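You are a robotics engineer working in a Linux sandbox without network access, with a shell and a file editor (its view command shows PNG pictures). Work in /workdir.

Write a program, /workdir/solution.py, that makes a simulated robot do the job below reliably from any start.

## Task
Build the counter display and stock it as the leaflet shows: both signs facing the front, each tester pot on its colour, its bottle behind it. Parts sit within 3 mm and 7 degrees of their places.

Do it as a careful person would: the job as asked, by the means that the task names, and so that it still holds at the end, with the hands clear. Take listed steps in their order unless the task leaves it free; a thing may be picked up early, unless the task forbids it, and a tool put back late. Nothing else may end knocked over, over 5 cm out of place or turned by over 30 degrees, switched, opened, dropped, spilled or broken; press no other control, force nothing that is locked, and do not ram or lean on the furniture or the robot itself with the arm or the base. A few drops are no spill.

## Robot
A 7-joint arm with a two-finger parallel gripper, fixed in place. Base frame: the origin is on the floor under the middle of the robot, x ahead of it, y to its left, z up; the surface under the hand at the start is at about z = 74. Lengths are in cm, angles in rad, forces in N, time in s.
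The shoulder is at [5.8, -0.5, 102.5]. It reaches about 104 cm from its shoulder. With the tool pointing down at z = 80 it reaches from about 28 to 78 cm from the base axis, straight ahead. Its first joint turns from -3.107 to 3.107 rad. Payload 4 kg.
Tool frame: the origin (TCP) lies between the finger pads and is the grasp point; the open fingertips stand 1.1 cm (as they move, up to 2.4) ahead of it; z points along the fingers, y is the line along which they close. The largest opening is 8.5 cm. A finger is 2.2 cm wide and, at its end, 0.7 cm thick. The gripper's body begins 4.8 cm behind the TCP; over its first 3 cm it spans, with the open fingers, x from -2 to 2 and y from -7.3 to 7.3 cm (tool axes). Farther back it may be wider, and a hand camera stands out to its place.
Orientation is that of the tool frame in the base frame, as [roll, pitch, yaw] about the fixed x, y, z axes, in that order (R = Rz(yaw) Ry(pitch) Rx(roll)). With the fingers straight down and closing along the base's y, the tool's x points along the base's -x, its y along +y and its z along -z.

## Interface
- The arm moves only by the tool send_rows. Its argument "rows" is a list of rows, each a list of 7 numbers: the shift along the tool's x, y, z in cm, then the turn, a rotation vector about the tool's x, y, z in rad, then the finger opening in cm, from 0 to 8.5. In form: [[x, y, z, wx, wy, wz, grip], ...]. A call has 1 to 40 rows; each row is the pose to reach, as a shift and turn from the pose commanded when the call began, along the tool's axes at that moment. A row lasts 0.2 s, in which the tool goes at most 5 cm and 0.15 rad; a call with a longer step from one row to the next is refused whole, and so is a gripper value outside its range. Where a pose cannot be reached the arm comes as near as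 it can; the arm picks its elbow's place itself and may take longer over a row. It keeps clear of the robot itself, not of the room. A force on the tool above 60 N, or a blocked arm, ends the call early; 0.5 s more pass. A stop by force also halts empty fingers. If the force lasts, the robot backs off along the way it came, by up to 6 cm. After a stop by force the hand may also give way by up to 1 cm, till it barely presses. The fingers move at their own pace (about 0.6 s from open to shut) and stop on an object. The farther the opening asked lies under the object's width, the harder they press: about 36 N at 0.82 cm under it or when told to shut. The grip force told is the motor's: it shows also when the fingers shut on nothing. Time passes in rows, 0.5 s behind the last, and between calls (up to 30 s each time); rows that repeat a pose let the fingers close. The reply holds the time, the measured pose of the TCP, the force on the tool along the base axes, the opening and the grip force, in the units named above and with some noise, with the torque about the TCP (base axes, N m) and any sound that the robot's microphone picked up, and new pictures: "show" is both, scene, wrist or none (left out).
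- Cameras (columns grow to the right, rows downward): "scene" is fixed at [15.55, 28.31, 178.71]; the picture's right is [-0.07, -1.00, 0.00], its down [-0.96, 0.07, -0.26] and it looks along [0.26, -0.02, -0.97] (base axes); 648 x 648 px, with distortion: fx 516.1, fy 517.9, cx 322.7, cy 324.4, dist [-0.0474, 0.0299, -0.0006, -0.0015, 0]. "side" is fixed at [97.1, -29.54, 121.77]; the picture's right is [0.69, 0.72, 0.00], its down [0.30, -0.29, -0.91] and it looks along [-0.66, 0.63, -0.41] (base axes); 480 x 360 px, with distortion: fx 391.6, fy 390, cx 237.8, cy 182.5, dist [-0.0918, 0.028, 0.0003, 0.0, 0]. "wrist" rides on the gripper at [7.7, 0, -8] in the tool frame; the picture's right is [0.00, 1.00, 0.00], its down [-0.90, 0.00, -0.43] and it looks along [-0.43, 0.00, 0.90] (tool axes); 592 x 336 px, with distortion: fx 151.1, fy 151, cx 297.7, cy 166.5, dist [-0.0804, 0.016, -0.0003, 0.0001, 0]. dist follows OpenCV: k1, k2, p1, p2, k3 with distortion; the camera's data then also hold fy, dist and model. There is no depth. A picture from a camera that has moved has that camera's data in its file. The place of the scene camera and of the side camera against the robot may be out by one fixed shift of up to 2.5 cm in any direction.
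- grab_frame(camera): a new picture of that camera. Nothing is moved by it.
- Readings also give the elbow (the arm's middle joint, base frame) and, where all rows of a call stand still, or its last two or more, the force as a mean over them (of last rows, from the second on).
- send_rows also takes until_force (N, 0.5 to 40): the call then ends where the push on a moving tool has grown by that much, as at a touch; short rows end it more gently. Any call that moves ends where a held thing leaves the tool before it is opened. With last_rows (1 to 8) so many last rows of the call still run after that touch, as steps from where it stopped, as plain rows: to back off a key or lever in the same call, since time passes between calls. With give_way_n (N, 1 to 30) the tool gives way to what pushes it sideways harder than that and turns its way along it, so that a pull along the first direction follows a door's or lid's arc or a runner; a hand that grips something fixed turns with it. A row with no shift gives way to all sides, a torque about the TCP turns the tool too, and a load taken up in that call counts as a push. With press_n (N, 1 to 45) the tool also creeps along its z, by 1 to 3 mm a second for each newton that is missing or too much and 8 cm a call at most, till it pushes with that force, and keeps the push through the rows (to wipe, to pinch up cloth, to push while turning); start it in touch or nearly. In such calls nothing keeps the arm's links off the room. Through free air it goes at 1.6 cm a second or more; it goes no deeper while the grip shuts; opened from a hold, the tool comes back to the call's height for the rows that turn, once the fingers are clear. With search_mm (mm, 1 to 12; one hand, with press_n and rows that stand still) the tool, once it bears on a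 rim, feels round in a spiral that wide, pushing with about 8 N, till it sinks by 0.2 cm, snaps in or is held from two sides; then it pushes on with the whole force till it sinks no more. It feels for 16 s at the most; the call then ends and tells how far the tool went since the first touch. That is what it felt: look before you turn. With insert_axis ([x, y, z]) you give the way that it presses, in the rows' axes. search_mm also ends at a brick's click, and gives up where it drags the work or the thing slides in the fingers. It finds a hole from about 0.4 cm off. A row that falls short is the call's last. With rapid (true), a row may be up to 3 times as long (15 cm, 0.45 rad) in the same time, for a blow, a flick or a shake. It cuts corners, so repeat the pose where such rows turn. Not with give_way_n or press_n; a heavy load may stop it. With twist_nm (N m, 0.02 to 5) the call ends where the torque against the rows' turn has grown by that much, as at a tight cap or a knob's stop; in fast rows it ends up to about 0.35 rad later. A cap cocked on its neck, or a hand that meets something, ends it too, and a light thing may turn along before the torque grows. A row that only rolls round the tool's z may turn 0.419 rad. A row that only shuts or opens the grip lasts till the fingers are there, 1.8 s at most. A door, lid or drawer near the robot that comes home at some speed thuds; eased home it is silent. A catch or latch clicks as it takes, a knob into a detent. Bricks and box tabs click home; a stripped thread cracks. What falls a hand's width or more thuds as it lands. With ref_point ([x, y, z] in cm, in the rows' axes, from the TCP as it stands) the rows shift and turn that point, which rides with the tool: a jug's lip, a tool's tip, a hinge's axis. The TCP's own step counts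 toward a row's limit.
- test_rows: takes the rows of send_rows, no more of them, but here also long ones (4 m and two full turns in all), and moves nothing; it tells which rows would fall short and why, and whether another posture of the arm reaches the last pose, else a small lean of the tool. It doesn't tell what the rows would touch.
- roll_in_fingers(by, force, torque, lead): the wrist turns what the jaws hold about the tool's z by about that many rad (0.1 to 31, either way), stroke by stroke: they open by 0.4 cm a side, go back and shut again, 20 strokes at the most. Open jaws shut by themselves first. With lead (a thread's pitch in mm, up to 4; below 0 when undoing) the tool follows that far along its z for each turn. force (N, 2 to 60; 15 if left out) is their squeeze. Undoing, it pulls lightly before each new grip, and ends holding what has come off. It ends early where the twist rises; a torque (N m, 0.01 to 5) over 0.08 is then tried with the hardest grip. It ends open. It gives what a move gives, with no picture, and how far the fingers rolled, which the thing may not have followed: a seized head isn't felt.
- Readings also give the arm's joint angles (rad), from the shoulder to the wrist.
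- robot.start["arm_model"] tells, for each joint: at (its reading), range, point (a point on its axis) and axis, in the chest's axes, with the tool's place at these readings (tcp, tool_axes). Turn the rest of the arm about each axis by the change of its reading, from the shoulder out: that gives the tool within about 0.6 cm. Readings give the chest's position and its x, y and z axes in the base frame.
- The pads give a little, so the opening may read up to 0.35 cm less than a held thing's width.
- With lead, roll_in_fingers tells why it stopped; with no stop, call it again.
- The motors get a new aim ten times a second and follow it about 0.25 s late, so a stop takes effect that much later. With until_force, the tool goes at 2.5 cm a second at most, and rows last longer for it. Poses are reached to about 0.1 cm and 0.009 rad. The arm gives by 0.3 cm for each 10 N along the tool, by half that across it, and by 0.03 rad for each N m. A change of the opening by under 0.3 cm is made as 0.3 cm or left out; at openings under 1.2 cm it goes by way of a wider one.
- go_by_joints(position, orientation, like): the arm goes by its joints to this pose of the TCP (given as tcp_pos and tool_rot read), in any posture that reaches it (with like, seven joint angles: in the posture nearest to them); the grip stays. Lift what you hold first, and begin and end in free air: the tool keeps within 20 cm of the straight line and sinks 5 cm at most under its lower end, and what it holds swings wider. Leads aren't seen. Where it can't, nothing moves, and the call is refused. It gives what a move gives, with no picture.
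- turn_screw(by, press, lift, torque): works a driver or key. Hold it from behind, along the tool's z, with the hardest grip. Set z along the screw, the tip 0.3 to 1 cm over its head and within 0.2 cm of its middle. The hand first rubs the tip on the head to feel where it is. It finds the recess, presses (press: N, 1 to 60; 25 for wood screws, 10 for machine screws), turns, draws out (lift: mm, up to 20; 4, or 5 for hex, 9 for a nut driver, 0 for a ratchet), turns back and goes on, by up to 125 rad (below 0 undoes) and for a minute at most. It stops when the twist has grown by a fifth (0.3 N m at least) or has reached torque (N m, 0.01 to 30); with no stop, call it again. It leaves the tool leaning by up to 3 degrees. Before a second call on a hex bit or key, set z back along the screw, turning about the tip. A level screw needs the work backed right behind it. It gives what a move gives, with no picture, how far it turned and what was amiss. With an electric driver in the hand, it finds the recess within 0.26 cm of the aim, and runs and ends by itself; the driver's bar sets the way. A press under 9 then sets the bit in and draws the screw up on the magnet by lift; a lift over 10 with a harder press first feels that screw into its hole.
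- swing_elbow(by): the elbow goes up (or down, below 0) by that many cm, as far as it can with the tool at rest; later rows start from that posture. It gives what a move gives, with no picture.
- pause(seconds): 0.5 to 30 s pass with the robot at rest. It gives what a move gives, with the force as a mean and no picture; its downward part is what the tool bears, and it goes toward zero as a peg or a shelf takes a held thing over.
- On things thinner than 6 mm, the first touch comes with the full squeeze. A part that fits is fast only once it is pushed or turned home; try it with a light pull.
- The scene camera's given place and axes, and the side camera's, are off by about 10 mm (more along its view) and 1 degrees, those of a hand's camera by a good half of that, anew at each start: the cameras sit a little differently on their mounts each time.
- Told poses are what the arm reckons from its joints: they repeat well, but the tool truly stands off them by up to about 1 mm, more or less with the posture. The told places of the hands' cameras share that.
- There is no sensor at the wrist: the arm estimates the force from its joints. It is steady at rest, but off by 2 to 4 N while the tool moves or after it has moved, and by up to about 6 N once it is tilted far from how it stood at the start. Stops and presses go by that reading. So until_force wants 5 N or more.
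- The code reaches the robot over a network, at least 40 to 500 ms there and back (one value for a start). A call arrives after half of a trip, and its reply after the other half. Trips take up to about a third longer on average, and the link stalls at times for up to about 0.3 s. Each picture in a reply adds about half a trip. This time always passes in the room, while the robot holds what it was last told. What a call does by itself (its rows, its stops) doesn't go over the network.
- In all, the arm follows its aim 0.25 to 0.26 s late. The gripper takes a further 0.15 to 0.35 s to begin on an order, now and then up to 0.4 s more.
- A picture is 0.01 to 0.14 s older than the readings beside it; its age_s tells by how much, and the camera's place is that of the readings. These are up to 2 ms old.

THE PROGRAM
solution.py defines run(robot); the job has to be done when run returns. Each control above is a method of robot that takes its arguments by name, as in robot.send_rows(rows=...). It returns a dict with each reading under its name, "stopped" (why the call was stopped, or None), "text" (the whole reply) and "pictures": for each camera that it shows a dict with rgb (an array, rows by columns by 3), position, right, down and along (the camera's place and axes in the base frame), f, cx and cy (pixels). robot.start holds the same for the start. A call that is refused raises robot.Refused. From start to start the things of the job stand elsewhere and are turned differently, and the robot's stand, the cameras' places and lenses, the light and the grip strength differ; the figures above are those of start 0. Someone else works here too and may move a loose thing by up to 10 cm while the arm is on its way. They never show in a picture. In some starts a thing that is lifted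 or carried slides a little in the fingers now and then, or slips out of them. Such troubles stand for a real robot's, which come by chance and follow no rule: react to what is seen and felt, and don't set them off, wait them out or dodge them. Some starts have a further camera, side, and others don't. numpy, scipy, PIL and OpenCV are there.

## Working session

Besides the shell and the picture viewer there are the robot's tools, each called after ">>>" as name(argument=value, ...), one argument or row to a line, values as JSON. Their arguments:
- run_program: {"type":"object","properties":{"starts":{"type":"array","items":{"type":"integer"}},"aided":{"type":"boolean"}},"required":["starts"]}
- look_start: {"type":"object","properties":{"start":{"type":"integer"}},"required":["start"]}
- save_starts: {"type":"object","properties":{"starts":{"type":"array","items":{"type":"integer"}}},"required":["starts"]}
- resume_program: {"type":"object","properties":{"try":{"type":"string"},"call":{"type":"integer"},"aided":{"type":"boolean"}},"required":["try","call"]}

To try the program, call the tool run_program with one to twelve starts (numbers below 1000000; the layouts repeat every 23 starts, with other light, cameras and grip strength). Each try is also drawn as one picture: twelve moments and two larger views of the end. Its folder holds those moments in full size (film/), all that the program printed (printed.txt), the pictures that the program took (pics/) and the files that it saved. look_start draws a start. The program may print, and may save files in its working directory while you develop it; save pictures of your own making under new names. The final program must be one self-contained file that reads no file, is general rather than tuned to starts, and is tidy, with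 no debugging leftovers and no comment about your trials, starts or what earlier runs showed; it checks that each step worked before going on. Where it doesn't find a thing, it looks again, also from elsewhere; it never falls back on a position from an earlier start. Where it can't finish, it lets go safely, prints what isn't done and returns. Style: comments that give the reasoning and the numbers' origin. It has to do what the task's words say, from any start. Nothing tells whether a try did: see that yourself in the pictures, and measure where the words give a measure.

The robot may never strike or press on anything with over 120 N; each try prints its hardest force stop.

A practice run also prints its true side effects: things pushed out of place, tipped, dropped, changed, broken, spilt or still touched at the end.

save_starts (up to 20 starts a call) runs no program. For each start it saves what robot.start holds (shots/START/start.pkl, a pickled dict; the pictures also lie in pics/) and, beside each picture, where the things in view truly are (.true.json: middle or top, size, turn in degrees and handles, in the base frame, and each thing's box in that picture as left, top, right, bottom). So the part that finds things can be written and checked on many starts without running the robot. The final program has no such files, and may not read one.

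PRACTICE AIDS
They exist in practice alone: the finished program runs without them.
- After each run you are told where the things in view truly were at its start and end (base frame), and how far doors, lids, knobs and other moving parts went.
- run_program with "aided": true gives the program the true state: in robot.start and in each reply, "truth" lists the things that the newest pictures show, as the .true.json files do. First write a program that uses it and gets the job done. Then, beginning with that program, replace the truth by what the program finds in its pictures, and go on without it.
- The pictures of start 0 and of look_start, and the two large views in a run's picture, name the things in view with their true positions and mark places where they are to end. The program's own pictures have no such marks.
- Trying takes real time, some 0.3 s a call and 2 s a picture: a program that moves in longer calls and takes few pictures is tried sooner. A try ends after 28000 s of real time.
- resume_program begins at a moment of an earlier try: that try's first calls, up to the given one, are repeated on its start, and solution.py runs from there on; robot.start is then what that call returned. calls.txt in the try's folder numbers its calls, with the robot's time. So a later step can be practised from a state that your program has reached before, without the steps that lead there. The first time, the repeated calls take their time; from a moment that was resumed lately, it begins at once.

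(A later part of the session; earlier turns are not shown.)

```bash
cd /workdir/dev; sed -n 1,330p p5_job.py
```

```text
# ---------------------------------------------------------------- the job

PINCH = 0.8  # from the fingertips to the point of the pads that is aimed at the part
SEATED = 0.22  # a part that stops this near its seat's height is in; with one end on the rim it is 0.4 cm higher

# width: between the fingers; opening: on the way in; loose: on the way out; low: height of the fingertips on
# the upright part; headings: of the tool on the part; turns: those that leave it as it was; depth: of its hole.
Handling = collections.namedtuple("Handling", "width opening loose low headings turns depth")
LEANS = (0, -0.15, 0.15, -0.3, 0.3, -0.42, 0.42, -0.55, 0.55)
SPINS = [pose(yaw=k * np.pi / 12) for k in range(24)]
FLIPS = [pose((0, 0, SIDE.height * k), yaw, np.pi * k) for k in (0, 1) for yaw in (0, np.pi)]
HANDLING = {
    # By its edges: across its faces the hand would be too wide to pass the header board behind it.
    SIDE: Handling(5.4, 6.4, 6.1, 3.3, [0], FLIPS, 1.0),
    STEP: Handling(5.6, 7.0, 6.3, 0.25, [0, np.pi], [np.eye(4)], 1.0),
    # It tips once it leans by 2.3 degrees (0.25 cm of foot under 6.3 cm); barely open fingers allow it only 1.
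    HEADER: Handling(0.5, 2.6, 0.85, 9.5, [0, np.pi], [np.eye(4)], 1.0),
    # The finger behind it has only 2 mm to spare to the middle pot.
    SIGN: Handling(0.4, 2.2, 0.85, 1.35, [0, np.pi], [np.eye(4)], 0.8),
    POT: Handling(3.4, 4.7, 4.1, 1.4, [0], SPINS, 0.8),
    # By its cap, which keeps the hand above the header board.
    BOTTLE: Handling(2.1, 3.8, 2.8, 5.3, [0], SPINS, 0.8),
}
# Ways to catch a fallen part: a frame on its axis whose y is the line of closing, and its width along that.
# End to end is for a part that has rolled up against something.
CATCHES = {
    SIDE: [(pose(3.25 * UP), 5.4), (pose(3.25 * UP) @ ON_FACE, 6.5)],
    POT: [(pose(1.8 * UP), 3.4), (pose(1.6 * UP) @ ON_FACE, 3.2)],
    BOTTLE: [(pose(3.4 * UP), 2.6), (pose(1.2 * UP), 2.6), (pose(6.2 * UP), 2.1), (pose(3.6 * UP) @ ON_FACE, 7.2)],
}
# Caught at 45 degrees and set down at 45 degrees the other way, a lying part stands.
SLANTS = (0, -0.3, 0.3, -0.55, 0.55, -0.8, 0.8)

# start: the part's pose; grasp: the tool's pose in the part's frame; bite: how far the tips pass the pinch.
Plan = collections.namedtuple("Plan", "cost how start grasp bite goal", defaults=(None,) * 5)


def cheapest(plans):
    return min(plans, key=lambda plan: plan.cost, default=Plan(np.inf))


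def points_down(tool):
    """Whether the fingers are within 60 degrees of plumb, and close on a line within 27 degrees of level."""
    return tool[2, 2] < -0.5 and abs(tool[2, 1]) < 0.45


def pinching(width):
    """The tool's pose relative to the point that its pads hold."""
    return pose((0, 0, PINCH - tip_ahead(width)))


def grasp_on(shape, heading, lean):
    """The tool's pose in the part's frame. A leaning finger's corner, 1.1 cm aside, stays as high as a level tip."""
    how = HANDLING[shape]
    height = how.low + PINCH * np.cos(lean) + 1.1 * abs(np.sin(lean))
    return tool_pose(height * UP, heading, lean) @ pinching(how.width)


def fingertips(tool, opening):
    """The corners of both fingers' ends, which are 2.2 cm wide and 0.7 cm thick."""
    corners = itertools.product((-1.1, 1.1), (0, 0.7), (-1, 1))
    return apply(tool, [(x, s * (opening / 2 + y), tip_ahead(opening)) for x, y, s in corners])


class Job(Bench):
    """The leaflet's steps, each with its checks and its ways back from trouble."""

    def __init__(self, robot):
        super().__init__(robot)
        base, step = self.base, self.step

        def row(things, host, xs, y):
            return [(t, host, pose((x, y, host.shape.height - HANDLING[t.shape].depth))) for t, x in zip(things, xs)]

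        wells = PITCH * np.arange(-2, 3)
        # In the leaflet's order: the part, what it goes into, and its pose in that.
        self.steps = (row(self.sides, base, (-SLOT_X, SLOT_X), BASE_SLOT_Y)
                      + [(step, base, pose((0, BASE_SLOT_Y, STEP_TOP - STEP.height)))]
                      + row([self.header], step, [0], STEP_GROOVE_Y) + row(self.bottles, step, wells, STEP_WELL_Y)
                      + row(self.pots, base, wells, BASE_WELL_Y) + row([self.sign], base, [0], BASE_GROOVE_Y))
        self.seats = {thing: seat for thing, _, seat in self.steps}
        self.taken = self.gripped = None

    # ------------------------------------------------------------ choosing a grasp

    def cost(self, tool, opening, thing, seen, lift):
        """What speaks against this pose of the hand at the thing: little room, a poor view of `seen`, a wound wrist."""
        arm = self.arm
        winding = abs(arm.winding(tool))
        if not (points_down(tool) and winding <= 2.9 and arm.reaches(tool) and arm.reaches(backed(tool, lift))):
            return np.inf
        gaps = np.array([self.clearance([backed(tool, length)], opening, thing) for length in (0, 1.5, 4, 8)])
        if gaps.min() < 0.05:
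            return np.inf
        hidden = 0
        if seen:
            view = arm.view_from(backed(tool, 0 if seen is thing else 3), opening)
            points = apply(seen.place, seen.shape.edges(apply(inv(seen.place), view.camera[:3, 3]))[0])
            points = points[norm((points - tool[:3, 3])[:, :2], axis=1) < 9]
            hidden = 1 - view.sees(points, self.others(seen, thing)).sum() / max(len(points), 1)
        return np.mean(0.5 / gaps) + 2 * hidden + max(winding - 2.3, 0) + 3 * abs(tool[2, 1])

    def approach(self, thing, how, start, tool):
        """A plan for taking the part at this pose of the tool, drawn back till the tips clear what lies under them."""
        floor = apply(start, thing.shape.skin)[:, 2].min()
        bite = PINCH * -tool[2, 2] + 1.1 * abs(tool[2, 0])
        while points_down(tool) and bite > 0.1:
            tips = np.vstack([fingertips(tool, opening) for opening in (how.width, how.opening)])
            if tips[:, 2].min() > floor + 0.1 - 3 * abs(tool[2, 1]) and self.gap(tips, thing) > 0.1:
                cost = self.cost(tool, how.opening, thing, thing, self.over(thing, tool, how.width) + 1)
                return Plan(cost, how, start, inv(start) @ tool, bite)
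            tool, bite = backed(tool, 0.05), bite - 0.05
        return Plan(np.inf)

    def aim(self, plan, thing, goals, host=None):
        """The plan with the goal that suits its grasp best. Each goal comes with a cost of its own."""
        best = Plan(np.inf)
        for extra, goal in goals:
            if plan.cost + extra < best.cost:
                cost = plan.cost + extra + self.cost(goal @ plan.grasp, plan.how.loose, thing, host, 4)
                best = cheapest([best, plan._replace(cost=cost, goal=goal)])
        return best

    def turned(self, thing, goal):
        return [(0, goal @ turn) for turn in HANDLING[thing.shape].turns]

    def plan(self, thing, goal, host):
        """The best way to carry a part that stands about upright into its seat, or None."""
        how, best = HANDLING[thing.shape], Plan(np.inf)
        starts = [thing.place @ turn for turn in how.turns if tilt_of(thing.place @ turn) < 0.6]
        for lean, heading in itertools.product(LEANS, how.headings):
            if abs(lean) + 0.4 < best.cost:
                grasp = grasp_on(thing.shape, heading, lean)
                take = cheapest(self.approach(thing, how, start, start @ grasp) for start in starts)
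                take = take._replace(cost=take.cost + abs(lean))
                if take.cost < best.cost:
                    best = cheapest([best, self.aim(take, thing, self.turned(thing, goal), host)])
        if best.cost < np.inf:  #D
            note("plan", thing.shape.name, best.cost, "lean", angles_of(best.grasp)[1], "wind", self.arm.winding(best.start @ best.grasp), self.arm.winding(best.goal @ best.grasp))  #D
        return best if best.cost < np.inf else None

    def spares(self, thing):
        """Poses on flat, free spots: where the step lay in its tray or, till that is taken, on the base."""
        if self.step.home is None:
            return [self.base.place @ pose((0, 3.3, BASE.height)) @ spin for spin in SPINS[::2]]
        if thing is self.step:
            return [self.strip @ spin for spin in SPINS[::12]]
        spots = [self.strip @ pose((x, 0, 0)) for x in (0, -8, 8)]
        free = [spot for spot in spots if self.gap(apply(spot, 2 * around(8) + 3 * UP), thing) > 2.5]
        return [spot @ spin for spot in free for spin in SPINS[::2]]

    def stages(self, thing):
        """Goals on the spare spots: upright or, at the cost of more moves, lying; best so that it can be stood up."""
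        shape, spots = thing.shape, self.spares(thing)
        goals = [(0, spot) for spot in spots]
        for spot, turn in itertools.product(spots, (ON_SIDE, inv(ON_SIDE))):
            goal = spot @ resting(shape, turn, 0)
            tools = [backed(goal @ grasp_on(shape, heading, lean), 1) for heading in (0, np.pi) for lean in SLANTS[-2:]]
            costs = [self.cost(tool, HANDLING[shape].opening, thing, None, 3) for tool in tools]
            goals.append((3 + min(5, *costs), goal))
        return goals

    def plan_rescue(self, thing):
        """The best way to carry a fallen or hemmed-in part to the spare spot, or None."""
        place, takes = thing.place, []
        if not thing.shape.is_round:
            starts = [place @ turn for turn in FLIPS[::2]]
        elif abs(place[2, 2]) > 0.95:
            starts = [place @ turn for turn in SPINS[:12:2]]
        else:  # spun so that its y is level
            starts = [place @ pose(yaw=np.arctan2(place[2, 1], place[2, 0]))]
        for start, (frame, width), side, lean in itertools.product(starts, CATCHES[thing.shape], (1, -1), SLANTS):
            how = HANDLING[thing.shape]._replace(width=width, opening=width + 1.2, loose=width + 0.7)
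            x, y, z = side * (start @ frame)[:3, 1]
            tool = tool_pose((start @ frame)[:3, 3], np.arctan2(x, -y), 0, -np.arcsin(np.clip(z, -1, 1)))
            take = self.approach(thing, how, start, tool @ pose(pitch=lean) @ pinching(width))
            if take.cost < np.inf:
                takes.append(take._replace(cost=take.cost + abs(lean) + 2 * max(0.6 - take.bite, 0)))
        best, goals = Plan(np.inf), self.stages(thing)
        for take in sorted(takes, key=lambda plan: plan.cost):
            worthwhile = [(extra, goal) for extra, goal in goals if take.cost + extra + 0.3 < best.cost]
            best = cheapest([best, self.aim(take, thing, worthwhile)])
        if best.cost < np.inf:  #D
            note("STAGE", thing.shape.name, best.cost, "takes", len(takes), "w", best.how.width, "bite", best.bite, "lean", angles_of(best.start @ best.grasp)[1:], angles_of(best.goal @ best.grasp)[1], "tilt", np.degrees(tilt_of(best.start)), np.degrees(tilt_of(best.goal)))  #D
        return best if best.cost < np.inf else None

    # ------------------------------------------------------------ taking

    def fetch(self, thing, host, seat):
        """Takes the part; if no grasp suits, it or the base is first put handier. Gives the seat, turned to suit."""
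        staged = False
        for _ in range(5):
            views = [self.face(thing)] if thing.shape in (HEADER, SIGN) else []
            plan = self.plan(thing, host.place @ seat, host)
            if plan:
                self.take(thing, plan, views)
                return inv(host.place) @ plan.goal
            plan = thing.shape in CATCHES and not staged and self.plan_rescue(thing)
            if plan:
                self.take(thing, plan, views)
                self.set_down(plan.goal)
                self.withdraw(thing)
                self.find(thing)  # it may have rolled or toppled, and here it shows better which end is which
                staged = tilt_of(thing.place) < 0.1
            elif not self.draw_till(lambda: self.plan(thing, host.place @ seat, host), (2, 4, 7, 10)):
                break
        self.bumps = []
        raise Stuck("no grasp suits it")

    def over(self, thing, tool, width):
        """How far the hand has to draw back for its tips to be level with the thing's top."""
        return apply(thing.place, thing.shape.skin)[:, 2].max() - fingertips(tool, width)[:, 2].min()

    def take(self, thing, plan, views):
        arm, how, grasp = self.arm, plan.how, plan.grasp
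        thing.place = plan.start
        over, slack = self.over(thing, thing.place @ grasp, how.width), self.slack_of(thing)
        # From above a bottle's height: what stands around may have been moved since it was last seen.
        hover = max(over + 3, self.table + 10.5 - (thing.place @ grasp)[2, 3])
        views.append(self.look(backed(thing.place @ grasp, hover), how.opening))
        if not self.refit(thing, views[-1:], slack):
            raise Trouble("it is not where it was")
        tool = thing.place @ grasp
        self.move(backed(tool, over + 1), rest=1)
        # Where there is little to hold, the tips feel for the floor: that is surer than its height as seen.
        if not arm.move(backed(tool, -0.8 * (plan.bite < 0.6)), pace=0.5, until_force=8, rest=3, show="wrist"):
            bump = Shape("bump", [Solid((0, 0, tip_ahead(how.opening) + 0.5), (2.2, 0.7, 1))])
            self.bumps += [Thing(bump, arm.tool @ pose((0, s * (how.opening / 2 + 0.35), 0))) for s in (-1, 1)]
            # The tips come forward as they shut.
            self.move(backed(arm.tool, tip_ahead(how.width) - tip_ahead(how.opening) + 0.1), rest=3, show="wrist")
        views.append(self.view())
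        short = (arm.tool - tool)[2, 3]
        note("bite", plan.bite, plan.bite - short)  #D
        if plan.bite - short < 0.05:
            raise Trouble("the fingers met something")
        if self.shows(views[-1], thing):  # if it is hidden, the width of the grip will tell
            if not (self.refit(thing, views[-1:], slack, 0.3) and self.refit(thing, views, slack, 0.4)):
                raise Trouble("it is not between the fingers")
        self.grip(thing, plan._replace(grasp=inv(thing.place) @ backed(thing.place @ grasp, short)))

    def grip(self, thing, plan):
        """Shuts the fingers on the thing, measures how it sits in them and lifts it."""
        arm, how, grasp = self.arm, plan.how, plan.grasp
        aside = apply(inv(arm.tool), (thing.place @ grasp)[:3, 3])[0]
        if abs(aside) > 0.3:
            arm.move(pose(aside * arm.tool[:3, 0] * [1, 1, 0]) @ arm.tool, pace=0.3, until_force=8)
        arm.stay(6, grip=how.width - 1)
        note("closed", arm.width, arm.reply["finger_force"])  #D
        if abs(arm.width - how.width) > 0.3:
            raise Trouble("the fingers missed it")
        # The pads centre and square it; only where it sits along them is left to measure.
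        off = untwist(inv(arm.tool) @ thing.place @ grasp)
        self.gripped = self.in_hand = twist(off * [1, 0, 1, 0, 1, 0]) @ inv(grasp)
        if thing.home is None:
            thing.home = arm.tool @ self.in_hand
        self.held, self.taken, self.bumps = thing, plan._replace(cost=0), []
        self.move(backed(arm.tool, 2.5), pace=0.7, rest=0)
        thing.sunk, thing.host = 0, None

    def holds(self):
        return self.held and self.arm.width > self.taken.how.width - 0.25

    def check_hand(self, view):
        """Makes sure that the part is still held, and measures its foot's place if it has clearly moved in the grip.

        How far it has slid down hardly shows to a camera that looks along it, so that is left to touch.
        The signs it sees edge on, which tells too little.
        """
        arm, thing = self.arm, self.held
        if not self.holds():
            raise Trouble("it slipped out")
        if thing.shape in (HEADER, SIGN):
            return
        thing.place, others = arm.tool @ self.gripped, self.others(thing)
        pinch = arm.tool @ pose((tip_ahead(arm.width) - PINCH) * UP)
        unmoved = Fit(thing, thing.place, [view], FIXED, (1.5,), others)
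        fit = best_fit(Fit(thing, raised(thing.place, -down), [view], SLID, others=others, frame=pinch)
                       for down in (0, 0.4, 0.8, 1.2))
        note("HAND", thing.shape.name, unmoved.support, fit.support, fit.expected, "foot", (fit.place - thing.place)[:3, 3], "r", untwist(inv(arm.tool) @ fit.place @ inv(self.gripped))[4], off_truth(thing), "w", arm.width)  #D
        _HANDS.append((view.number, thing.shape.name, thing.place, [(t.shape.name, t.place) for t in others]))  #D
        if fit.support > max(0.55, unmoved.support + 0.15):
            thing.place = raised(fit.place, (thing.place - fit.place)[2, 3])
        self.in_hand = inv(arm.tool) @ thing.place

    # ------------------------------------------------------------ putting

    def sees_host(self, host, view, slack=(0.5, 0.5, 0.05, 0.003, 0.003, 0.03), least=0.62):
        """Measures the display in this view. The step's edges are faint against the base, so either will do."""
        seen = self.refit(self.base, [view], slack, least)
        if host is self.base:
            return seen
        if seen:  # the sides let the step sway along its length only; starting from there, errors do not add up
            seat = self.base.place @ self.seats[host]
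            self.relocate(host, seat @ pose(((inv(seat) @ host.place)[0, 3], 0, 0)))
        return self.refit(host, [view], NUDGED if seen else slack, least - 0.07) or seen

    def holding_at(self, place, height=0.0):
        """The tool's pose at which the held part is that high over the place."""
        return raised(place, height) @ inv(self.in_hand)

    def height_over(self, place):
        return (self.arm.tool @ self.in_hand - place)[2, 3]

    def lower(self, place, start):
        """Lowers the part from that height over the place till it touches; gives its height then."""
        self.arm.move(self.holding_at(place, start), self.holding_at(place, -1), pace=0.15, until_force=6)
        if not self.holds():
            raise Trouble("it slipped out")
        return self.height_over(place)

    def hover(self, host, seat):
        """Brings the part over its seat, following the base if that was moved. Gives the seat, turned anew if so."""
        depth = HANDLING[self.held.shape].depth
        for _ in range(3):
            view = self.look(self.holding_at(host.place @ seat, depth + 3.5))
            self.check_hand(view)
            if self.sees_host(host, view):
                return seat
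            note("HOST MOVED")  #D
            before = self.base.place
            self.find_base()
            if norm((self.base.place - before)[:3, 3]) < 0.5:
                break
            plan = self.aim(self.taken, self.held, self.turned(self.held, host.place @ seat), host)
            if plan.cost == np.inf:
                self.put_aside()
                raise Trouble("the base was moved out of this grasp's reach")
            seat = inv(host.place) @ plan.goal
```

```bash
cd /workdir/dev; sed -n 331,610p p5_job.py
```

```text
        self.go(self.holding_at(host.place @ seat, depth + 3.5))
        return seat

    def insert(self, place, aside):
        """Gets the part down to the bottom of its hole. `aside` is a place next to it, where it meets the rim."""
        arm, depth = self.arm, HANDLING[self.held.shape].depth
        # The holes have half a millimetre of play: most parts go straight in.
        height = self.lower(place, self.height_over(place))
        note("DOWN", height)  #D
        if height > SEATED:
            # It stands on the rim, or it has slid down in the fingers. A touch next to the hole tells which.
            self.move(self.holding_at(place, height + depth + 0.3), pace=0.4, rest=0)
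            slid = max(self.lower(aside, height + depth + 0.3) - depth, 0)
            self.move(raised(arm.tool, 0.5), pace=0.4, rest=0)
            place = raised(place, slid)
            height = self.lower(place, depth + 0.5)
            note("FELT", slid, height)  #D
        if SEATED < height < depth + 0.6:
            arm.stay(10, press_n=10, search_mm=4, insert_axis=(-arm.tool[2, :3]).tolist())
            note("SEARCHED", self.height_over(place), untwist(inv(place) @ arm.tool @ self.in_hand)[:2])  #D
        if not (self.holds() and -0.6 < self.height_over(place) < SEATED):
            raise Trouble("it did not go in")

    def put(self, host, seat):
        thing, how = self.held, HANDLING[self.held.shape]
        seat = self.hover(host, seat)
        # The last look is from 1.6 cm over the rim, which leaves room for a part that has slid down in the fingers.
        near = self.holding_at(host.place @ seat, how.depth + 1.6)
        self.arm.move(near, pace=0.4, until_force=8, rest=3, show="wrist")
        view = self.view()
        self.check_hand(view)
        if not self.sees_host(host, view, NUDGED, 0.38):
            raise Trouble("the display is not where it was")
        self.insert(host.place @ seat, host.place @ pose((0, -0.6, 0)) @ seat)
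        self.release(host.place @ seat)
        thing.host, thing.sunk = host, how.depth * (thing is not self.step)
        view = self.withdraw(thing)
        self.sees_host(host, view)
        if self.seen_in_seat(thing, host.place @ seat, [view]).support < 0.35:
            raise Trouble("it is not to be seen in its place")

    def seen_in_seat(self, thing, place, views):
        """The part's fit in its seat. The tall header board is upright or leans against a wall of its groove."""
        leans, sway = ((0, -0.065, 0.065), 0.02) if thing is self.header else ((0,), 0.01)
        slack, others = (0.1, 0.1, 0.05, sway, 0.01, 0.01), self.others(thing)
        fit = best_fit(Fit(thing, place @ pose(roll=lean), views, slack, others=others) for lean in leans)
        note("SEAT", thing.shape.name, fit.support, fit.expected, np.degrees(tilt_of(fit.place)), off_truth(thing, fit.place))  #D
        if thing is self.header:
            thing.place = fit.place
        return fit

    def release(self, place):
        """Eases the touch and opens the fingers just clear of the part."""
        self.arm.move(raised(self.arm.tool, 0.1))
        self.arm.stay(5, grip=self.taken.how.loose)
        self.held.place, self.held = place, None

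    def withdraw(self, thing):
        length = self.over(thing, self.arm.tool, self.arm.width) + 2
        self.move(backed(self.arm.tool, length), pace=1.5, rest=3, show="wrist")
        return self.view()

    def set_down(self, place):
        self.go(raised(place, 4) @ inv(self.in_hand))
        self.check_hand(self.view())
        self.arm.move(raised(place, -1.5) @ inv(self.in_hand), pace=0.2, until_force=6)
        self.release(place)

    def put_aside(self):
        """Lets go of the held part on the spare spot or, if it would not stand there, where it came from."""
        thing = self.held
        plan = self.aim(self.taken, thing, self.stages(thing) if thing.shape in CATCHES else [])
        self.set_down(thing.home if plan.goal is None else plan.goal)
        self.withdraw(thing)

    def settle(self):
        """Stands a part that has slid on the spare spot, where it rights itself, and grips it anew."""
        thing, grasp = self.held, self.taken.grasp
        place = self.aim(self.taken, thing, [(0, spot) for spot in self.spares(thing)]).goal
        if place is not None:
            note("SETTLE")  #D
            self.set_down(place)
            views, along, slack = [self.view()], self.arm.tool[:3, 0] * [1, 1, 0], (0.5, 0.5, 0.03, 0.01, 0.01, 0.01)
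            thing.place = best_fit(Fit(thing, pose(shift * along) @ place, views, slack, FROM_AFAR, self.others(thing))
                                   for shift in (-1, 0, 1)).place
            self.move(thing.place @ grasp, pace=0.3)
            self.grip(thing, self.taken)

    # ------------------------------------------------------------ the base

    def make_room(self):
        """Draws the base nearer if a seat that is still open is out of reach or too near the leaflet."""
        def suits(thing, host, seat):
            place = (self.base.place @ self.seats[host] if host is self.step else self.base.place) @ seat
            hand = hand_shape(HANDLING[thing.shape].opening).skin
            tools = (place @ grasp_on(thing.shape, heading, lean) for lean in LEANS[:3] for heading in (0, np.pi))
            return any(self.arm.reaches(raised(tool, 4)) and self.leaflet.distance(apply(tool, hand)).min() > 0.3
                       for tool in tools)

        self.draw_till(lambda: all(suits(*step) for step in self.steps if step[0].host is None), np.arange(0, 14, 0.5))

    def draw_till(self, suits, lengths):
        """Draws the base by the first of these lengths at which it suits. Tells whether there is one."""
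        place = self.base.place
        for length in lengths:
            self.relocate(self.base, pose(-length * self.away) @ place)
            enough = suits()
            self.relocate(self.base, place)
            if enough:
                if length:
                    self.draw_base(length + 0.25)
                return True
        return False

    def draw_base(self, length):
        """Draws the base toward the robot, along the trays, with the shut fingers in an empty well."""
        arm = self.arm
        note("DRAW", length)  #D
        wells = [apply(self.base.place, (k * PITCH, BASE_WELL_Y, BASE.height - 0.55)) for k in (0, -1, 1)]
        tools = [pose(well) @ spin @ tool_pose(tip_ahead(0) * UP, 0) for well in wells for spin in SPINS]
        costs = [self.cost(tool, 0, self.base, self.base, 5) + k // len(SPINS) for k, tool in enumerate(tools)]
        if min(costs) == np.inf:
            return
        in_base = inv(self.base.place) @ tools[np.argmin(costs)]
        if not self.sees_host(self.base, self.look(raised(self.base.place @ in_base, 5))):
            self.find_base()
            raise Trouble("the base is not where it was")
        tool = self.base.place @ in_base
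        self.move(raised(tool, 1.5))
        if arm.move(tool, pace=0.3, until_force=8):
            # The fingers have about 0.6 cm of play in the well.
            arm.move(pose(-(length + 0.6) * self.away) @ tool, pace=0.3, until_force=25)
            arm.move(pose(0.4 * self.away) @ arm.tool)
        self.move(raised(arm.tool, 5), pace=1.5)
        self.relocate(self.base, pose((arm.tool - tool)[:3, 3] * [1, 1, 0]) @ self.base.place)
        self.find_base()

    # ------------------------------------------------------------ step by step

    def is_seated(self, thing, host, seat):
        """A part in its hole cannot be a millimetre aside; one that is not stands 0.8 cm higher, or elsewhere."""
        off = inv(host.place @ seat) @ thing.place
        right_way_round = thing is not self.step or off[0, 0] > 0
        return norm(off[:2, 3]) < 0.4 and abs(off[2, 3]) < 0.4 and tilt_of(off) < 0.1 and right_way_round

    def recover(self, thing):
        """Gets the hand free after trouble. A part that is not held any more has to be looked for."""
        arm = self.arm
        if self.holds():
            self.move(raised(arm.tool, 3), pace=1)
            return
        if self.held:
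            place = arm.tool @ self.in_hand
            thing.place, self.held = raised(place, self.table - place[2, 3]), None
        elif arm.grip < arm.width - 0.2:
            arm.stay(5, grip=arm.width + 0.7)
        self.lose(thing)
        if arm.tool[2, 3] < self.table + 22:
            self.move(arm.within_reach(raised(arm.tool, 8)), pace=1.5)

    def fit_in(self, thing, host, seat):
        """Gets one part into its seat. Gives what kept it from that, or None."""
        trouble, turned, misses, self.bumps = None, None, 0, []
        for _ in range(10):
            try:
                if trouble:
                    self.recover(thing)
                if self.held and turned is None:  # it was on its way to the spare spot
                    self.put_aside()
                if self.held:
                    self.find_base()
                    misses += 1
                    if misses % 2 == 0:
                        self.settle()
                else:
                    if thing.place is None:
                        self.find(thing)
                    if self.is_seated(thing, host, seat):
                        thing.host = host
                        return None
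                    turned = None
                    self.make_room()
                    turned = self.fetch(thing, host, seat)
                self.put(host, turned)
                return None
            except Trouble as error:
                note("TROUBLE", thing.shape.name, str(error)[:70], self.arm.tool[:3, 3], off_truth(thing, self.arm.tool))  #D
                trouble, before = error, trouble
                if isinstance(trouble, Stuck) and isinstance(before, Stuck):
                    break
        self.let_go(thing)
        return trouble

    def let_go(self, thing):
        """Gives a part up: it is set down if it is held, and stays an obstacle where it was last."""
        try:
            self.recover(thing)
            if self.held:
                self.put_aside()
        except Trouble:
            if self.held:
                self.arm.move(raised(self.arm.tool, self.table - self.arm.tool[2, 3]), pace=0.3, until_force=6)
                self.release(self.arm.tool @ self.in_hand)
                self.arm.move(raised(self.arm.tool, 10), pace=1.5)
        if thing.place is None:
            thing.place = thing.last

    def inspect(self):
        """Looks the display over from its front. Gives the parts that are not to be seen in their seats."""
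        front, middle = yaw_of(self.base.place) - np.pi / 2, apply(self.base.place, (0, 0, 6))
        views = [self.look_at(middle, front + turn, 0.35, 22) for turn in (-0.6, 0.6)]
        self.spot_base(views)
        amiss = []
        for thing, host, seat in self.steps:
            if thing.host:
                fit = self.seen_in_seat(thing, host.place @ seat, views)
                bears = self.riders(thing) or thing in self.sides and self.step.host  # which proves that it is there
                if fit.expected > 40 and fit.support < 0.35 and not bears:
                    amiss.append(thing)
        return amiss

    def right_header(self):
        """Stands the header board up if it has tipped by the 4 degrees that its groove allows, which is 4 mm off."""
        header, step, how = self.header, self.step, HANDLING[HEADER]
        grasps = [self.seats[header] @ grasp_on(HEADER, heading, lean) for lean in LEANS for heading in how.headings]
        grasp = min(grasps, key=lambda grasp: self.cost(step.place @ grasp, 3.4, header, None, 5) + 3 * grasp[2, 2])
        for _ in range(5):
            view = self.look(raised(step.place @ grasp, 5), 3.4)
            if not self.sees_host(step, view, least=0.5):
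                self.find_base()
                continue
            self.seen_in_seat(header, step.place @ self.seats[header], [view])
            if tilt_of(header.place) < 0.035:
                return
            note("RIGHT")  #D
            if self.arm.move(step.place @ grasp, pace=0.5, until_force=8):
                # In small stages, so that it is not flung over to the other side.
                for opening in (2.6, 1.9, 1.2, 0, how.loose):
                    self.arm.stay(4, grip=opening)
            self.move(raised(self.arm.tool, 5), pace=1, rest=10)
        print("Not done: the header board is in its groove, but may lean in it.")

    def build(self):
        """Does the steps in their order. Gives what could not be done."""
        self.survey()
        undone = {}
        for _ in range(3):
            for thing, host, seat in self.steps:
                if not thing.host:
                    note("=====", thing.shape.name)  #D
                    needs = self.sides if thing is self.step else [self.step] if host is self.step else []
                    ready = all(t.host for t in needs)
                    undone[thing] = self.fit_in(thing, host, seat) if ready else "what it rests on is missing"
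            for thing in self.inspect():
                self.lose(thing)
            if all(thing.host for thing in self.parts):
                break
        if self.header.host:
            self.right_header()
        return {thing: undone[thing] or "it has left its seat" for thing, _, _ in self.steps if not thing.host}


def run(robot):
    job = Job(robot)
    try:
        for thing, why in job.build().items():
            print(f"Not done: a {thing.shape.name} is not in its place; {why}.")
        job.look_over(job.arm.bearing(job.base.middle))
    except (Trouble, Halt) as trouble:
        if job.held:
            job.let_go(job.held)
        print(f"Not done: the display is not finished or not checked; {trouble}.")
    finally:  #D
        dump(job)  #D
```

View /workdir/runs/021_start105/film.png

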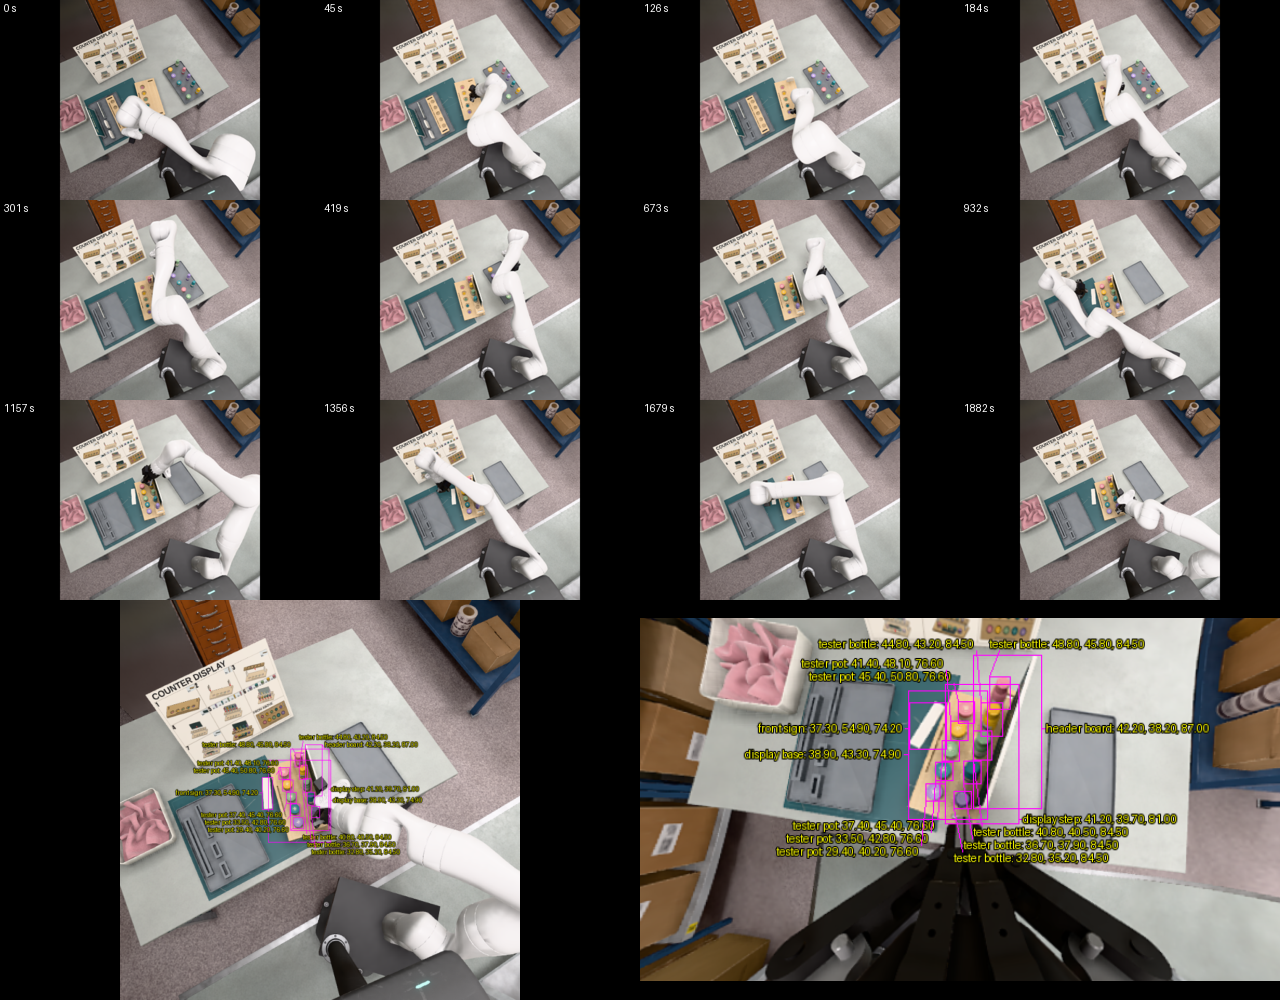

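```bash
cd /workdir/runs/021_start105; ls; ls pics | wc -l; ls film; cat printed.txt; wc -l calls.txt; tail -45 calls.txt | cut -c1-170
```

```text
calls.txt
film
film.png
pics
printed.txt
solution.py
546
00_0s.png
01_45s.png
02_126s.png
03_184s.png
04_301s.png
05_419s.png
06_673s.png
07_932s.png
08_1157s.png
09_1356s.png
10_1679s.png
11_1882s.png
Not done: a front sign is not in its place; its print is not to be seen.
445 calls.txt
401 1671.9 s send_rows
402 1674.5 s send_rows
403 1678.8 s send_rows
404 1682.5 s send_rows
405 1687.6 s send_rows
406 1698.0 s send_rows
407 1704.8 s send_rows
408 1708.3 s send_rows
409 1711.2 s send_rows
410 1713.8 s send_rows
411 1718.1 s send_rows
412 1721.8 s send_rows
413 1726.9 s send_rows
414 1736.8 s send_rows
415 1742.9 s send_rows
416 1745.9 s send_rows
417 1748.8 s send_rows
418 1751.4 s send_rows
419 1755.7 s send_rows
420 1759.2 s send_rows
421 1764.3 s send_rows
422 1774.3 s send_rows
423 1780.3 s send_rows
424 1783.0 s send_rows
425 1786.0 s send_rows
426 1788.5 s send_rows
427 1792.9 s send_rows
428 1796.4 s send_rows
429 1801.5 s send_rows
430 1811.5 s send_rows
431 1817.4 s send_rows
432 1820.2 s send_rows
433 1823.1 s send_rows
434 1825.7 s send_rows
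435 1830.0 s send_rows
436 1833.7 s send_rows
437 1838.8 s send_rows
438 1848.7 s send_rows
439 1854.7 s send_rows
440 1857.4 s send_rows
441 1860.3 s send_rows
442 1866.5 s send_rows
443 1870.5 s send_rows
444 1878.5 s send_rows
445 1881.6 s send_rows
```

```bash
cd /workdir/runs/021_start105; ls pics | grep wrist.png | tr '\n' ' ' | sed 's/_wrist.png//g' | cut -c1-1500; echo; cat pics/$(ls pics | grep wrist.json | sed -n 100p); sed -n 195,260p calls.txt | tr '\n' ';' | sed 's/ s send_rows//g'
```

```text
000 001 003 004 006 008 009 011 012 014 015 017 020 024 026 031 033 036 040 041 047 050 052 057 059 069 070 073 075 080 082 086 088 090 094 095 100 103 105 110 111 116 117 119 123 124 133 134 137 140 141 146 147 149 154 155 156 157 158 161 164 165 170 171 173 176 178 182 184 187 189 190 191 192 195 197 201 202 207 208 210 213 215 219 220 222 226 227 231 233 236 240 241 245 248 250 252 257 258 260 261 262 264 266 267 268 270 272 274 276 277 278 279 281 283 285 286 287 288 289 292 294 295 296 297 298 300 302 304 305 306 307 309 311 312 313 314 315 318 320 321 322 323 324 326 328 329 331 332 333 335 337 338 339 341 344 345 346 347 348 350 352 353 354 355 356 359 361 362 363 364 365 367 369 370 371 372 374 376 378 379 380 381 382 384 386 387 388 390 391 393 395 396 397 398 399 401 403 404 405 407 408 410 412 413 414 415 416 418 420 421 422 425 427 428 429 430 431 433 435 436 437 438 439 442 444 445 446 447 448 450 452 453 454 455 456 458 460 461 463 464 465 467 469 470 471 472 473 475 477 478 479 480 481 484 486 487 488 489 490 492 494 495 496 497 498 500 502 503 505 506 

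{"position": [33.26, 51.92, 96.36], "right": [0.3907, -0.9205, -0.0059], "down": [-0.903, -0.3845, 0.1921], "along": [-0.1791, -0.0698, -0.9814], "f": 151.1, "cx": 297.7, "cy": 166.5, "fy": 151.0, "dist": [-0.0804, 0.016, -0.0003, 0.0001, 0], "model": "radial", "age_s": 0.026}195 721.2;196 730.2;197 735.0;198 737.6;199 742.9;200 744.6;201 746.8;202 749.2;203 755.6;204 758.5;205 764.9;206 769.5;207 771.2;208 773.8;209 776.4;210 778.3;211 783.8;212 786.6;213 791.8;214 796.9;215 800.6;216 804.9;217 814.9;218 821.6;219 824.1;220 827.1;221 831.0;222 836.1;223 840.1;224 844.4;225 856.2;226 858.0;227 864.0;228 866.7;229 869.6;230 872.2;231 876.5;232 880.2;233 885.3;234 895.5;235 901.5;236 904.2;237 907.1;238 909.7;239 914.0;240 917.7;241 922.9;242 932.4;243 938.3;244 941.0;245 943.9;246 946.5;247 950.8;248 954.5;249 959.6;250 968.9;251 974.8;252 977.5;253 980.4;254 983.0;255 987.3;256 991.0;257 996.1;258 1005.4;259 1011.5;260 1014.2;
```

```bash
cd /workdir/dev; cat t_run.py t_bench.py x_drop.py lg.sh seg.sh build.sh ed.py
```

```text
from t_common import *
def load_run(name):
    D=pickle.load(open(f'/workdir/runs/{name}/dump.pkl','rb'))
    lens=Lens.__new__(Lens); lens.__dict__.update(D['lens'])
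    V=[]
    for d in D['views']:
        v=View(d,lens,d['tool'],[Thing(hand_shape(round(d['width'],1)),d['tool'])]); v.truth=d['truth']; v.width=d['width']; V.append(v)
    return V,D
SH={'display base':BASE,'display step':STEP,'display side':SIDE,'header board':HEADER,'front sign':SIGN,'tester pot':POT,'tester bottle':BOTTLE}
def truepose(t):
    shape=SH[t['name']]
    return pose(np.array(t['centre'])-[0,0,t['size'][2]/2],np.radians(t['yaw']))
def show(name,idx,n=3,f=1.05,crop=None):
    V,D=load_run(name); ims=[]
    for i in idx:
        im=V[i].rgb[...,::-1].astype(np.uint8)
        if crop: im=im[crop[1]:crop[3],crop[0]:crop[2]]
        im=cv2.resize(im,None,fx=f,fy=f,interpolation=cv2.INTER_CUBIC); cv2.putText(im,str(i),(5,20),0,.7,(0,0,255),2); ims.append(im)
    tile(ims,n)
if __name__=='__main__':
    a=sys.argv
    show(a[1],[int(x) for x in a[2].split(',')],int(a[3]) if len(a)>3 else 3,float(a[4]) if len(a)>4 else 1.05,[int(x) for x in a[5].split(',')] if len(a)>5 else None)
import pickle,sys,time,types
src=''.join(open('/workdir/dev/'+f).read() for f in ('p1_geom.py','p2_vision.py','p3_arm.py','p4_bench.py','p5_job.py'))
exec(src)
np.set_printoptions(precision=3,suppress=True,linewidth=200)
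LOG=[];TRUTH=[]
VERBOSE=False
def note(*a):
    LOG.append(a)
    if VERBOSE: print(*[round(float(v),3) if isinstance(v,(float,np.floating)) else v for v in a])
def off_truth(thing,place=None):
    place=thing.place if place is None else place
    c=place[:3,3]+place[:3,2]*thing.shape.height/2
    T=[t for t in TRUTH if thing.shape.name in t['name']]
    return round(float(min(norm(c-t['centre']) for t in T)),2) if T else -1
SH={'display base':BASE,'display step':STEP,'display side':SIDE,'header board':HEADER,'front sign':SIGN,'tester pot':POT,'tester bottle':BOTTLE}
def truepose(t):
    return pose(np.array(t['centre'])-[0,0,t['size'][2]/2],np.radians(t['yaw']))
def load_run(name):
    D=pickle.load(open(f'/workdir/runs/{name}/dump.pkl','rb'))
    lens=Lens.__new__(Lens); lens.__dict__.update(D['lens'])
    V=[]
    for d in D['views']:
        v=View(d,lens,d['tool'],[Thing(hand_shape(round(d['width'],1)),d['tool'])]); v.truth=d['truth']; v.width=d['width']; V.append(v)
    return V,D
def truth_of(V):
    T={}
    for v in V:
        for t in v.truth or []: T[(t['name'],*np.round(np.array(t['centre'])/1.5))]=t
    return list(T.values())
HUES=np.radians([-9,42,105,-173,-92])
def make_job(run,V,idx):
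    start=int(run.split('start')[1])
    st=pickle.load(open(f'/workdir/shots/{start if start<40 else start%23}/start.pkl','rb'))
    job=Job(types.SimpleNamespace(start=st)); job.arm.lens=V[0].lens
    TRUTH[:]=truth_of([V[i] for i in idx])
    base=[t for t in TRUTH if 'base' in t['name']][0]
    job.base.place=truepose(base); job.table=73.95
    for h,p,b in zip(HUES,job.pots,job.bottles): p.hue=b.hue=h
    return job

# ---- practice hook: open the fingers in mid carry
_follow, _grip, _init = Arm.follow, Job.grip, Job.__init__
def _init2(self, robot):
    _init(self, robot); self.arm.job = self
    self.rng = np.random.default_rng(int(abs(robot.start["pictures"]["scene"]["position"][0]) * 1000))
    pick = lambda ts, n: [ts[i] for i in self.rng.choice(len(ts), n, replace=False)]
    self.todrop = pick(self.sides, 1) + pick(self.bottles, 2) + pick(self.pots, 2) + pick([self.step], int(self.rng.random() < 0.4))
def _follow2(self, poses, grip=None, show="none", **options):
    job = self.job
    if job.held in job.todrop and len(poses) > 12 and not options:
        job.todrop.remove(job.held); k = int(job.rng.integers(0, min(len(poses) - 6, 33))); shut = self.grip
        rows = [[*untwist(inv(self.tool) @ p).tolist(), shut if i < k else min(self.width + 1.5, 8.5)] for i, p in enumerate(poses[:k + 4])]
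        try:
            self.read(self.robot.send_rows(rows=rows))
        except self.robot.Refused:
            return _follow(self, poses, grip, show, **options)
        note("FORCED DROP", job.held.shape.name, k, len(poses), self.tool[:3, 3])
        _follow(self, [self.tool] * 5, shut)
        self.reply["stopped"] = "forced drop"
        return False
    return _follow(self, poses, grip, show, **options)
Arm.follow, Job.__init__ = _follow2, _init2
#!/bin/bash
# lg.sh run_dir pattern [width]
sed 's/  */ /g; s/\[ /[/g' /workdir/runs/$1/log.txt | grep -E "$2" | cut -c1-${3:-170}
#!/bin/bash
# seg.sh run n(th part) [width] [maxlines]
sed 's/  */ /g; s/\[ /[/g; s/ q \[[^]]*\]//; s/truth-off/T/' /workdir/runs/$1/log.txt | awk -v n=$2 '/=====/{k++} k==n' | grep -v "^ view" | cut -c1-${3:-170} | head -${4:-60}
#!/bin/bash
# build.sh        -> dev build (with logging);  build.sh final -> clean file
cd /workdir/dev
if [ "$1" = final ]; then cat p0_head.py p1_geom.py p2_vision.py p3_arm.py p4_bench.py p5_job.py | grep -v '#D$' > ../solution.py
else cat p0_debug.py p1_geom.py p2_vision.py p3_arm.py p4_bench.py p5_job.py $1 > ../solution.py; fi
python3 -m py_compile ../solution.py && wc -l ../solution.py
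class Ed:
    def __init__(s,f): s.f=f; s.s=open(f).read()
    def rep(s,a,b,n=1):
        assert s.s.count(a)==n,(a,s.s.count(a)); s.s=s.s.replace(a,b)
    def between(s,a,b,new):
        i=s.s.index(a); j=s.s.index(b,i); s.s=s.s[:i]+new+s.s[j:]
    def save(s): open(s.f,'w').write(s.s)
```

```bash
cd /workdir/dev; cat > t_pics.py <<'E'
import sys,cv2,numpy as np
run=sys.argv[1]; idx=[int(x) for x in sys.argv[2].split(',')]; n=int(sys.argv[3]) if len(sys.argv)>3 else 3; f=float(sys.argv[4]) if len(sys.argv)>4 else 1.0
crop=[int(x) for x in sys.argv[5].split(',')] if len(sys.argv)>5 else None
ims=[]
for i in idx:
    im=cv2.imread(f'/workdir/runs/{run}/pics/{i:03d}_wrist.png')
    if crop: im=im[crop[1]:crop[3],crop[0]:crop[2]]
    im=cv2.resize(im,None,fx=f,fy=f,interpolation=cv2.INTER_CUBIC); cv2.putText(im,str(i),(5,20),0,.7,(0,0,255),2); ims.append(im)
while len(ims)%n: ims.append(0*ims[0])
cv2.imwrite('/tmp/a.png',np.vstack([np.hstack(ims[k:k+n]) for k in range(0,len(ims),n)]))
E
python3 t_pics.py 021_start105 201,202,207,208,210,213,215,219,220,222,226,227,231,233,236,240 4 0.9 100,0,500,300; cd ../runs/021_start105;  sed -n 165,200p calls.txt | tr '\n' ';' | sed 's/ s send_rows//g'; grep -v send_rows calls.txt | head
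```

```text
165 605.0;166 607.0;167 609.4;168 620.7;169 622.4;170 625.0;171 627.5;172 629.5;173 638.8;174 641.4;175 646.7;176 648.5;177 650.6;178 653.0;179 664.4;180 666.1;181 668.7;182 671.4;183 673.4;184 682.6;185 685.2;186 690.6;187 692.3;188 694.3;189 696.6;190 708.1;191 712.2;192 713.9;193 716.5;194 719.2;195 721.2;196 730.2;197 735.0;198 737.6;199 742.9;200 744.6;
```

View /tmp/a.png

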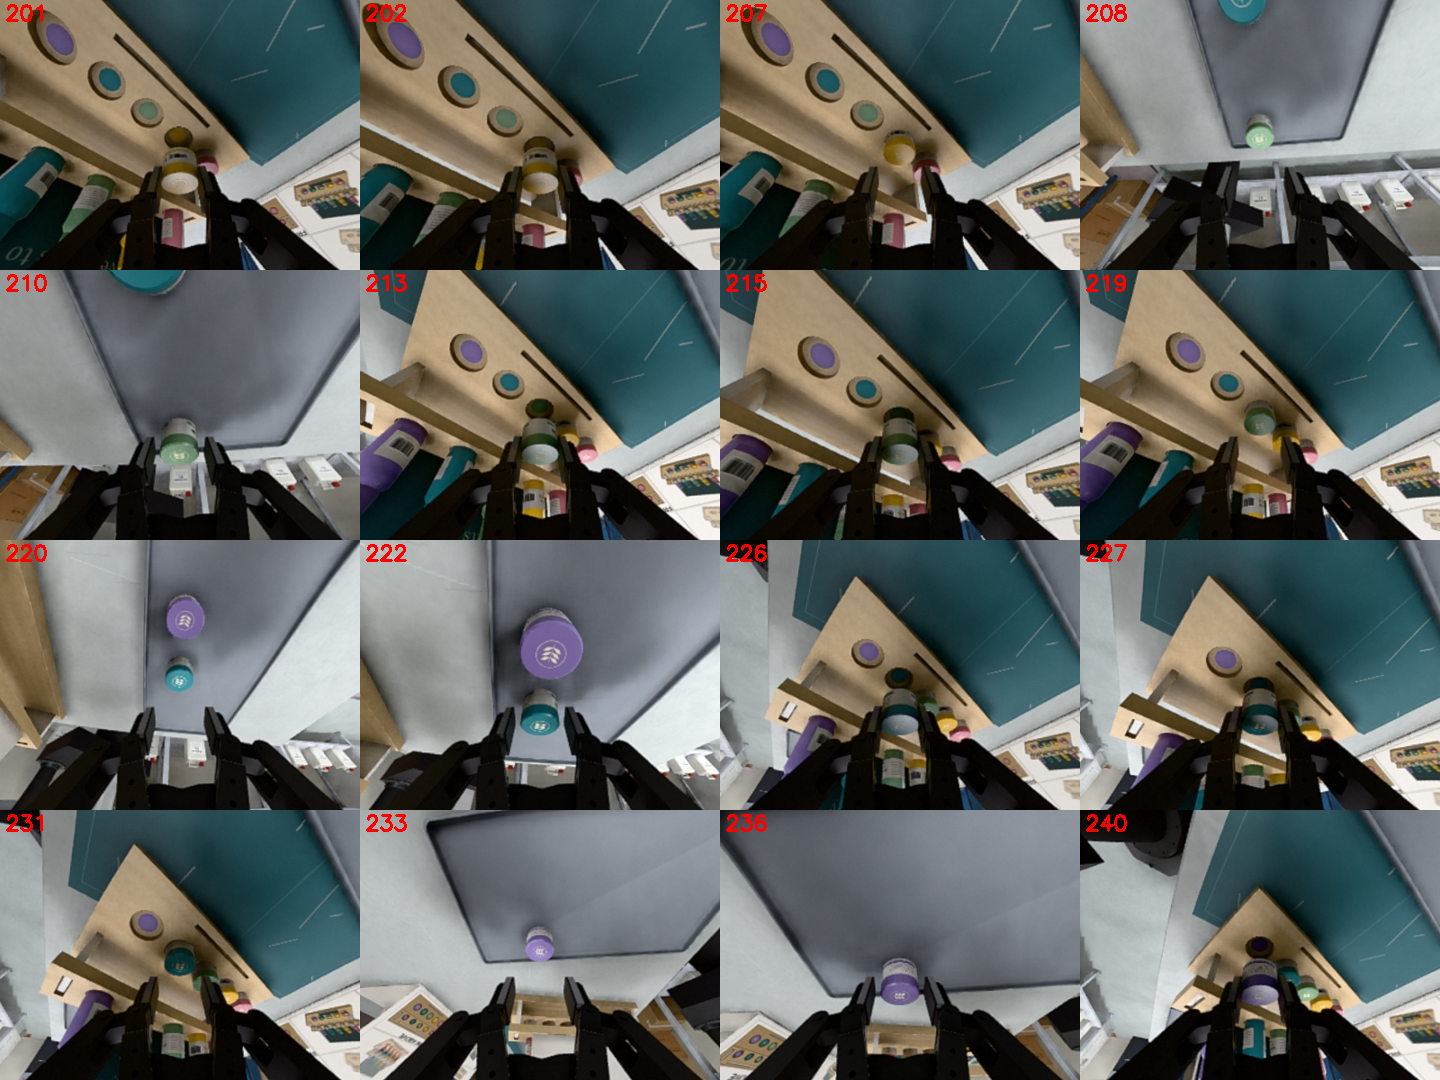

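```bash
cd /workdir/dev; python3 t_pics.py 021_start105 248,250,252,257,258,260,261,262,264 3 0.8 
```

```text
(no output)
```

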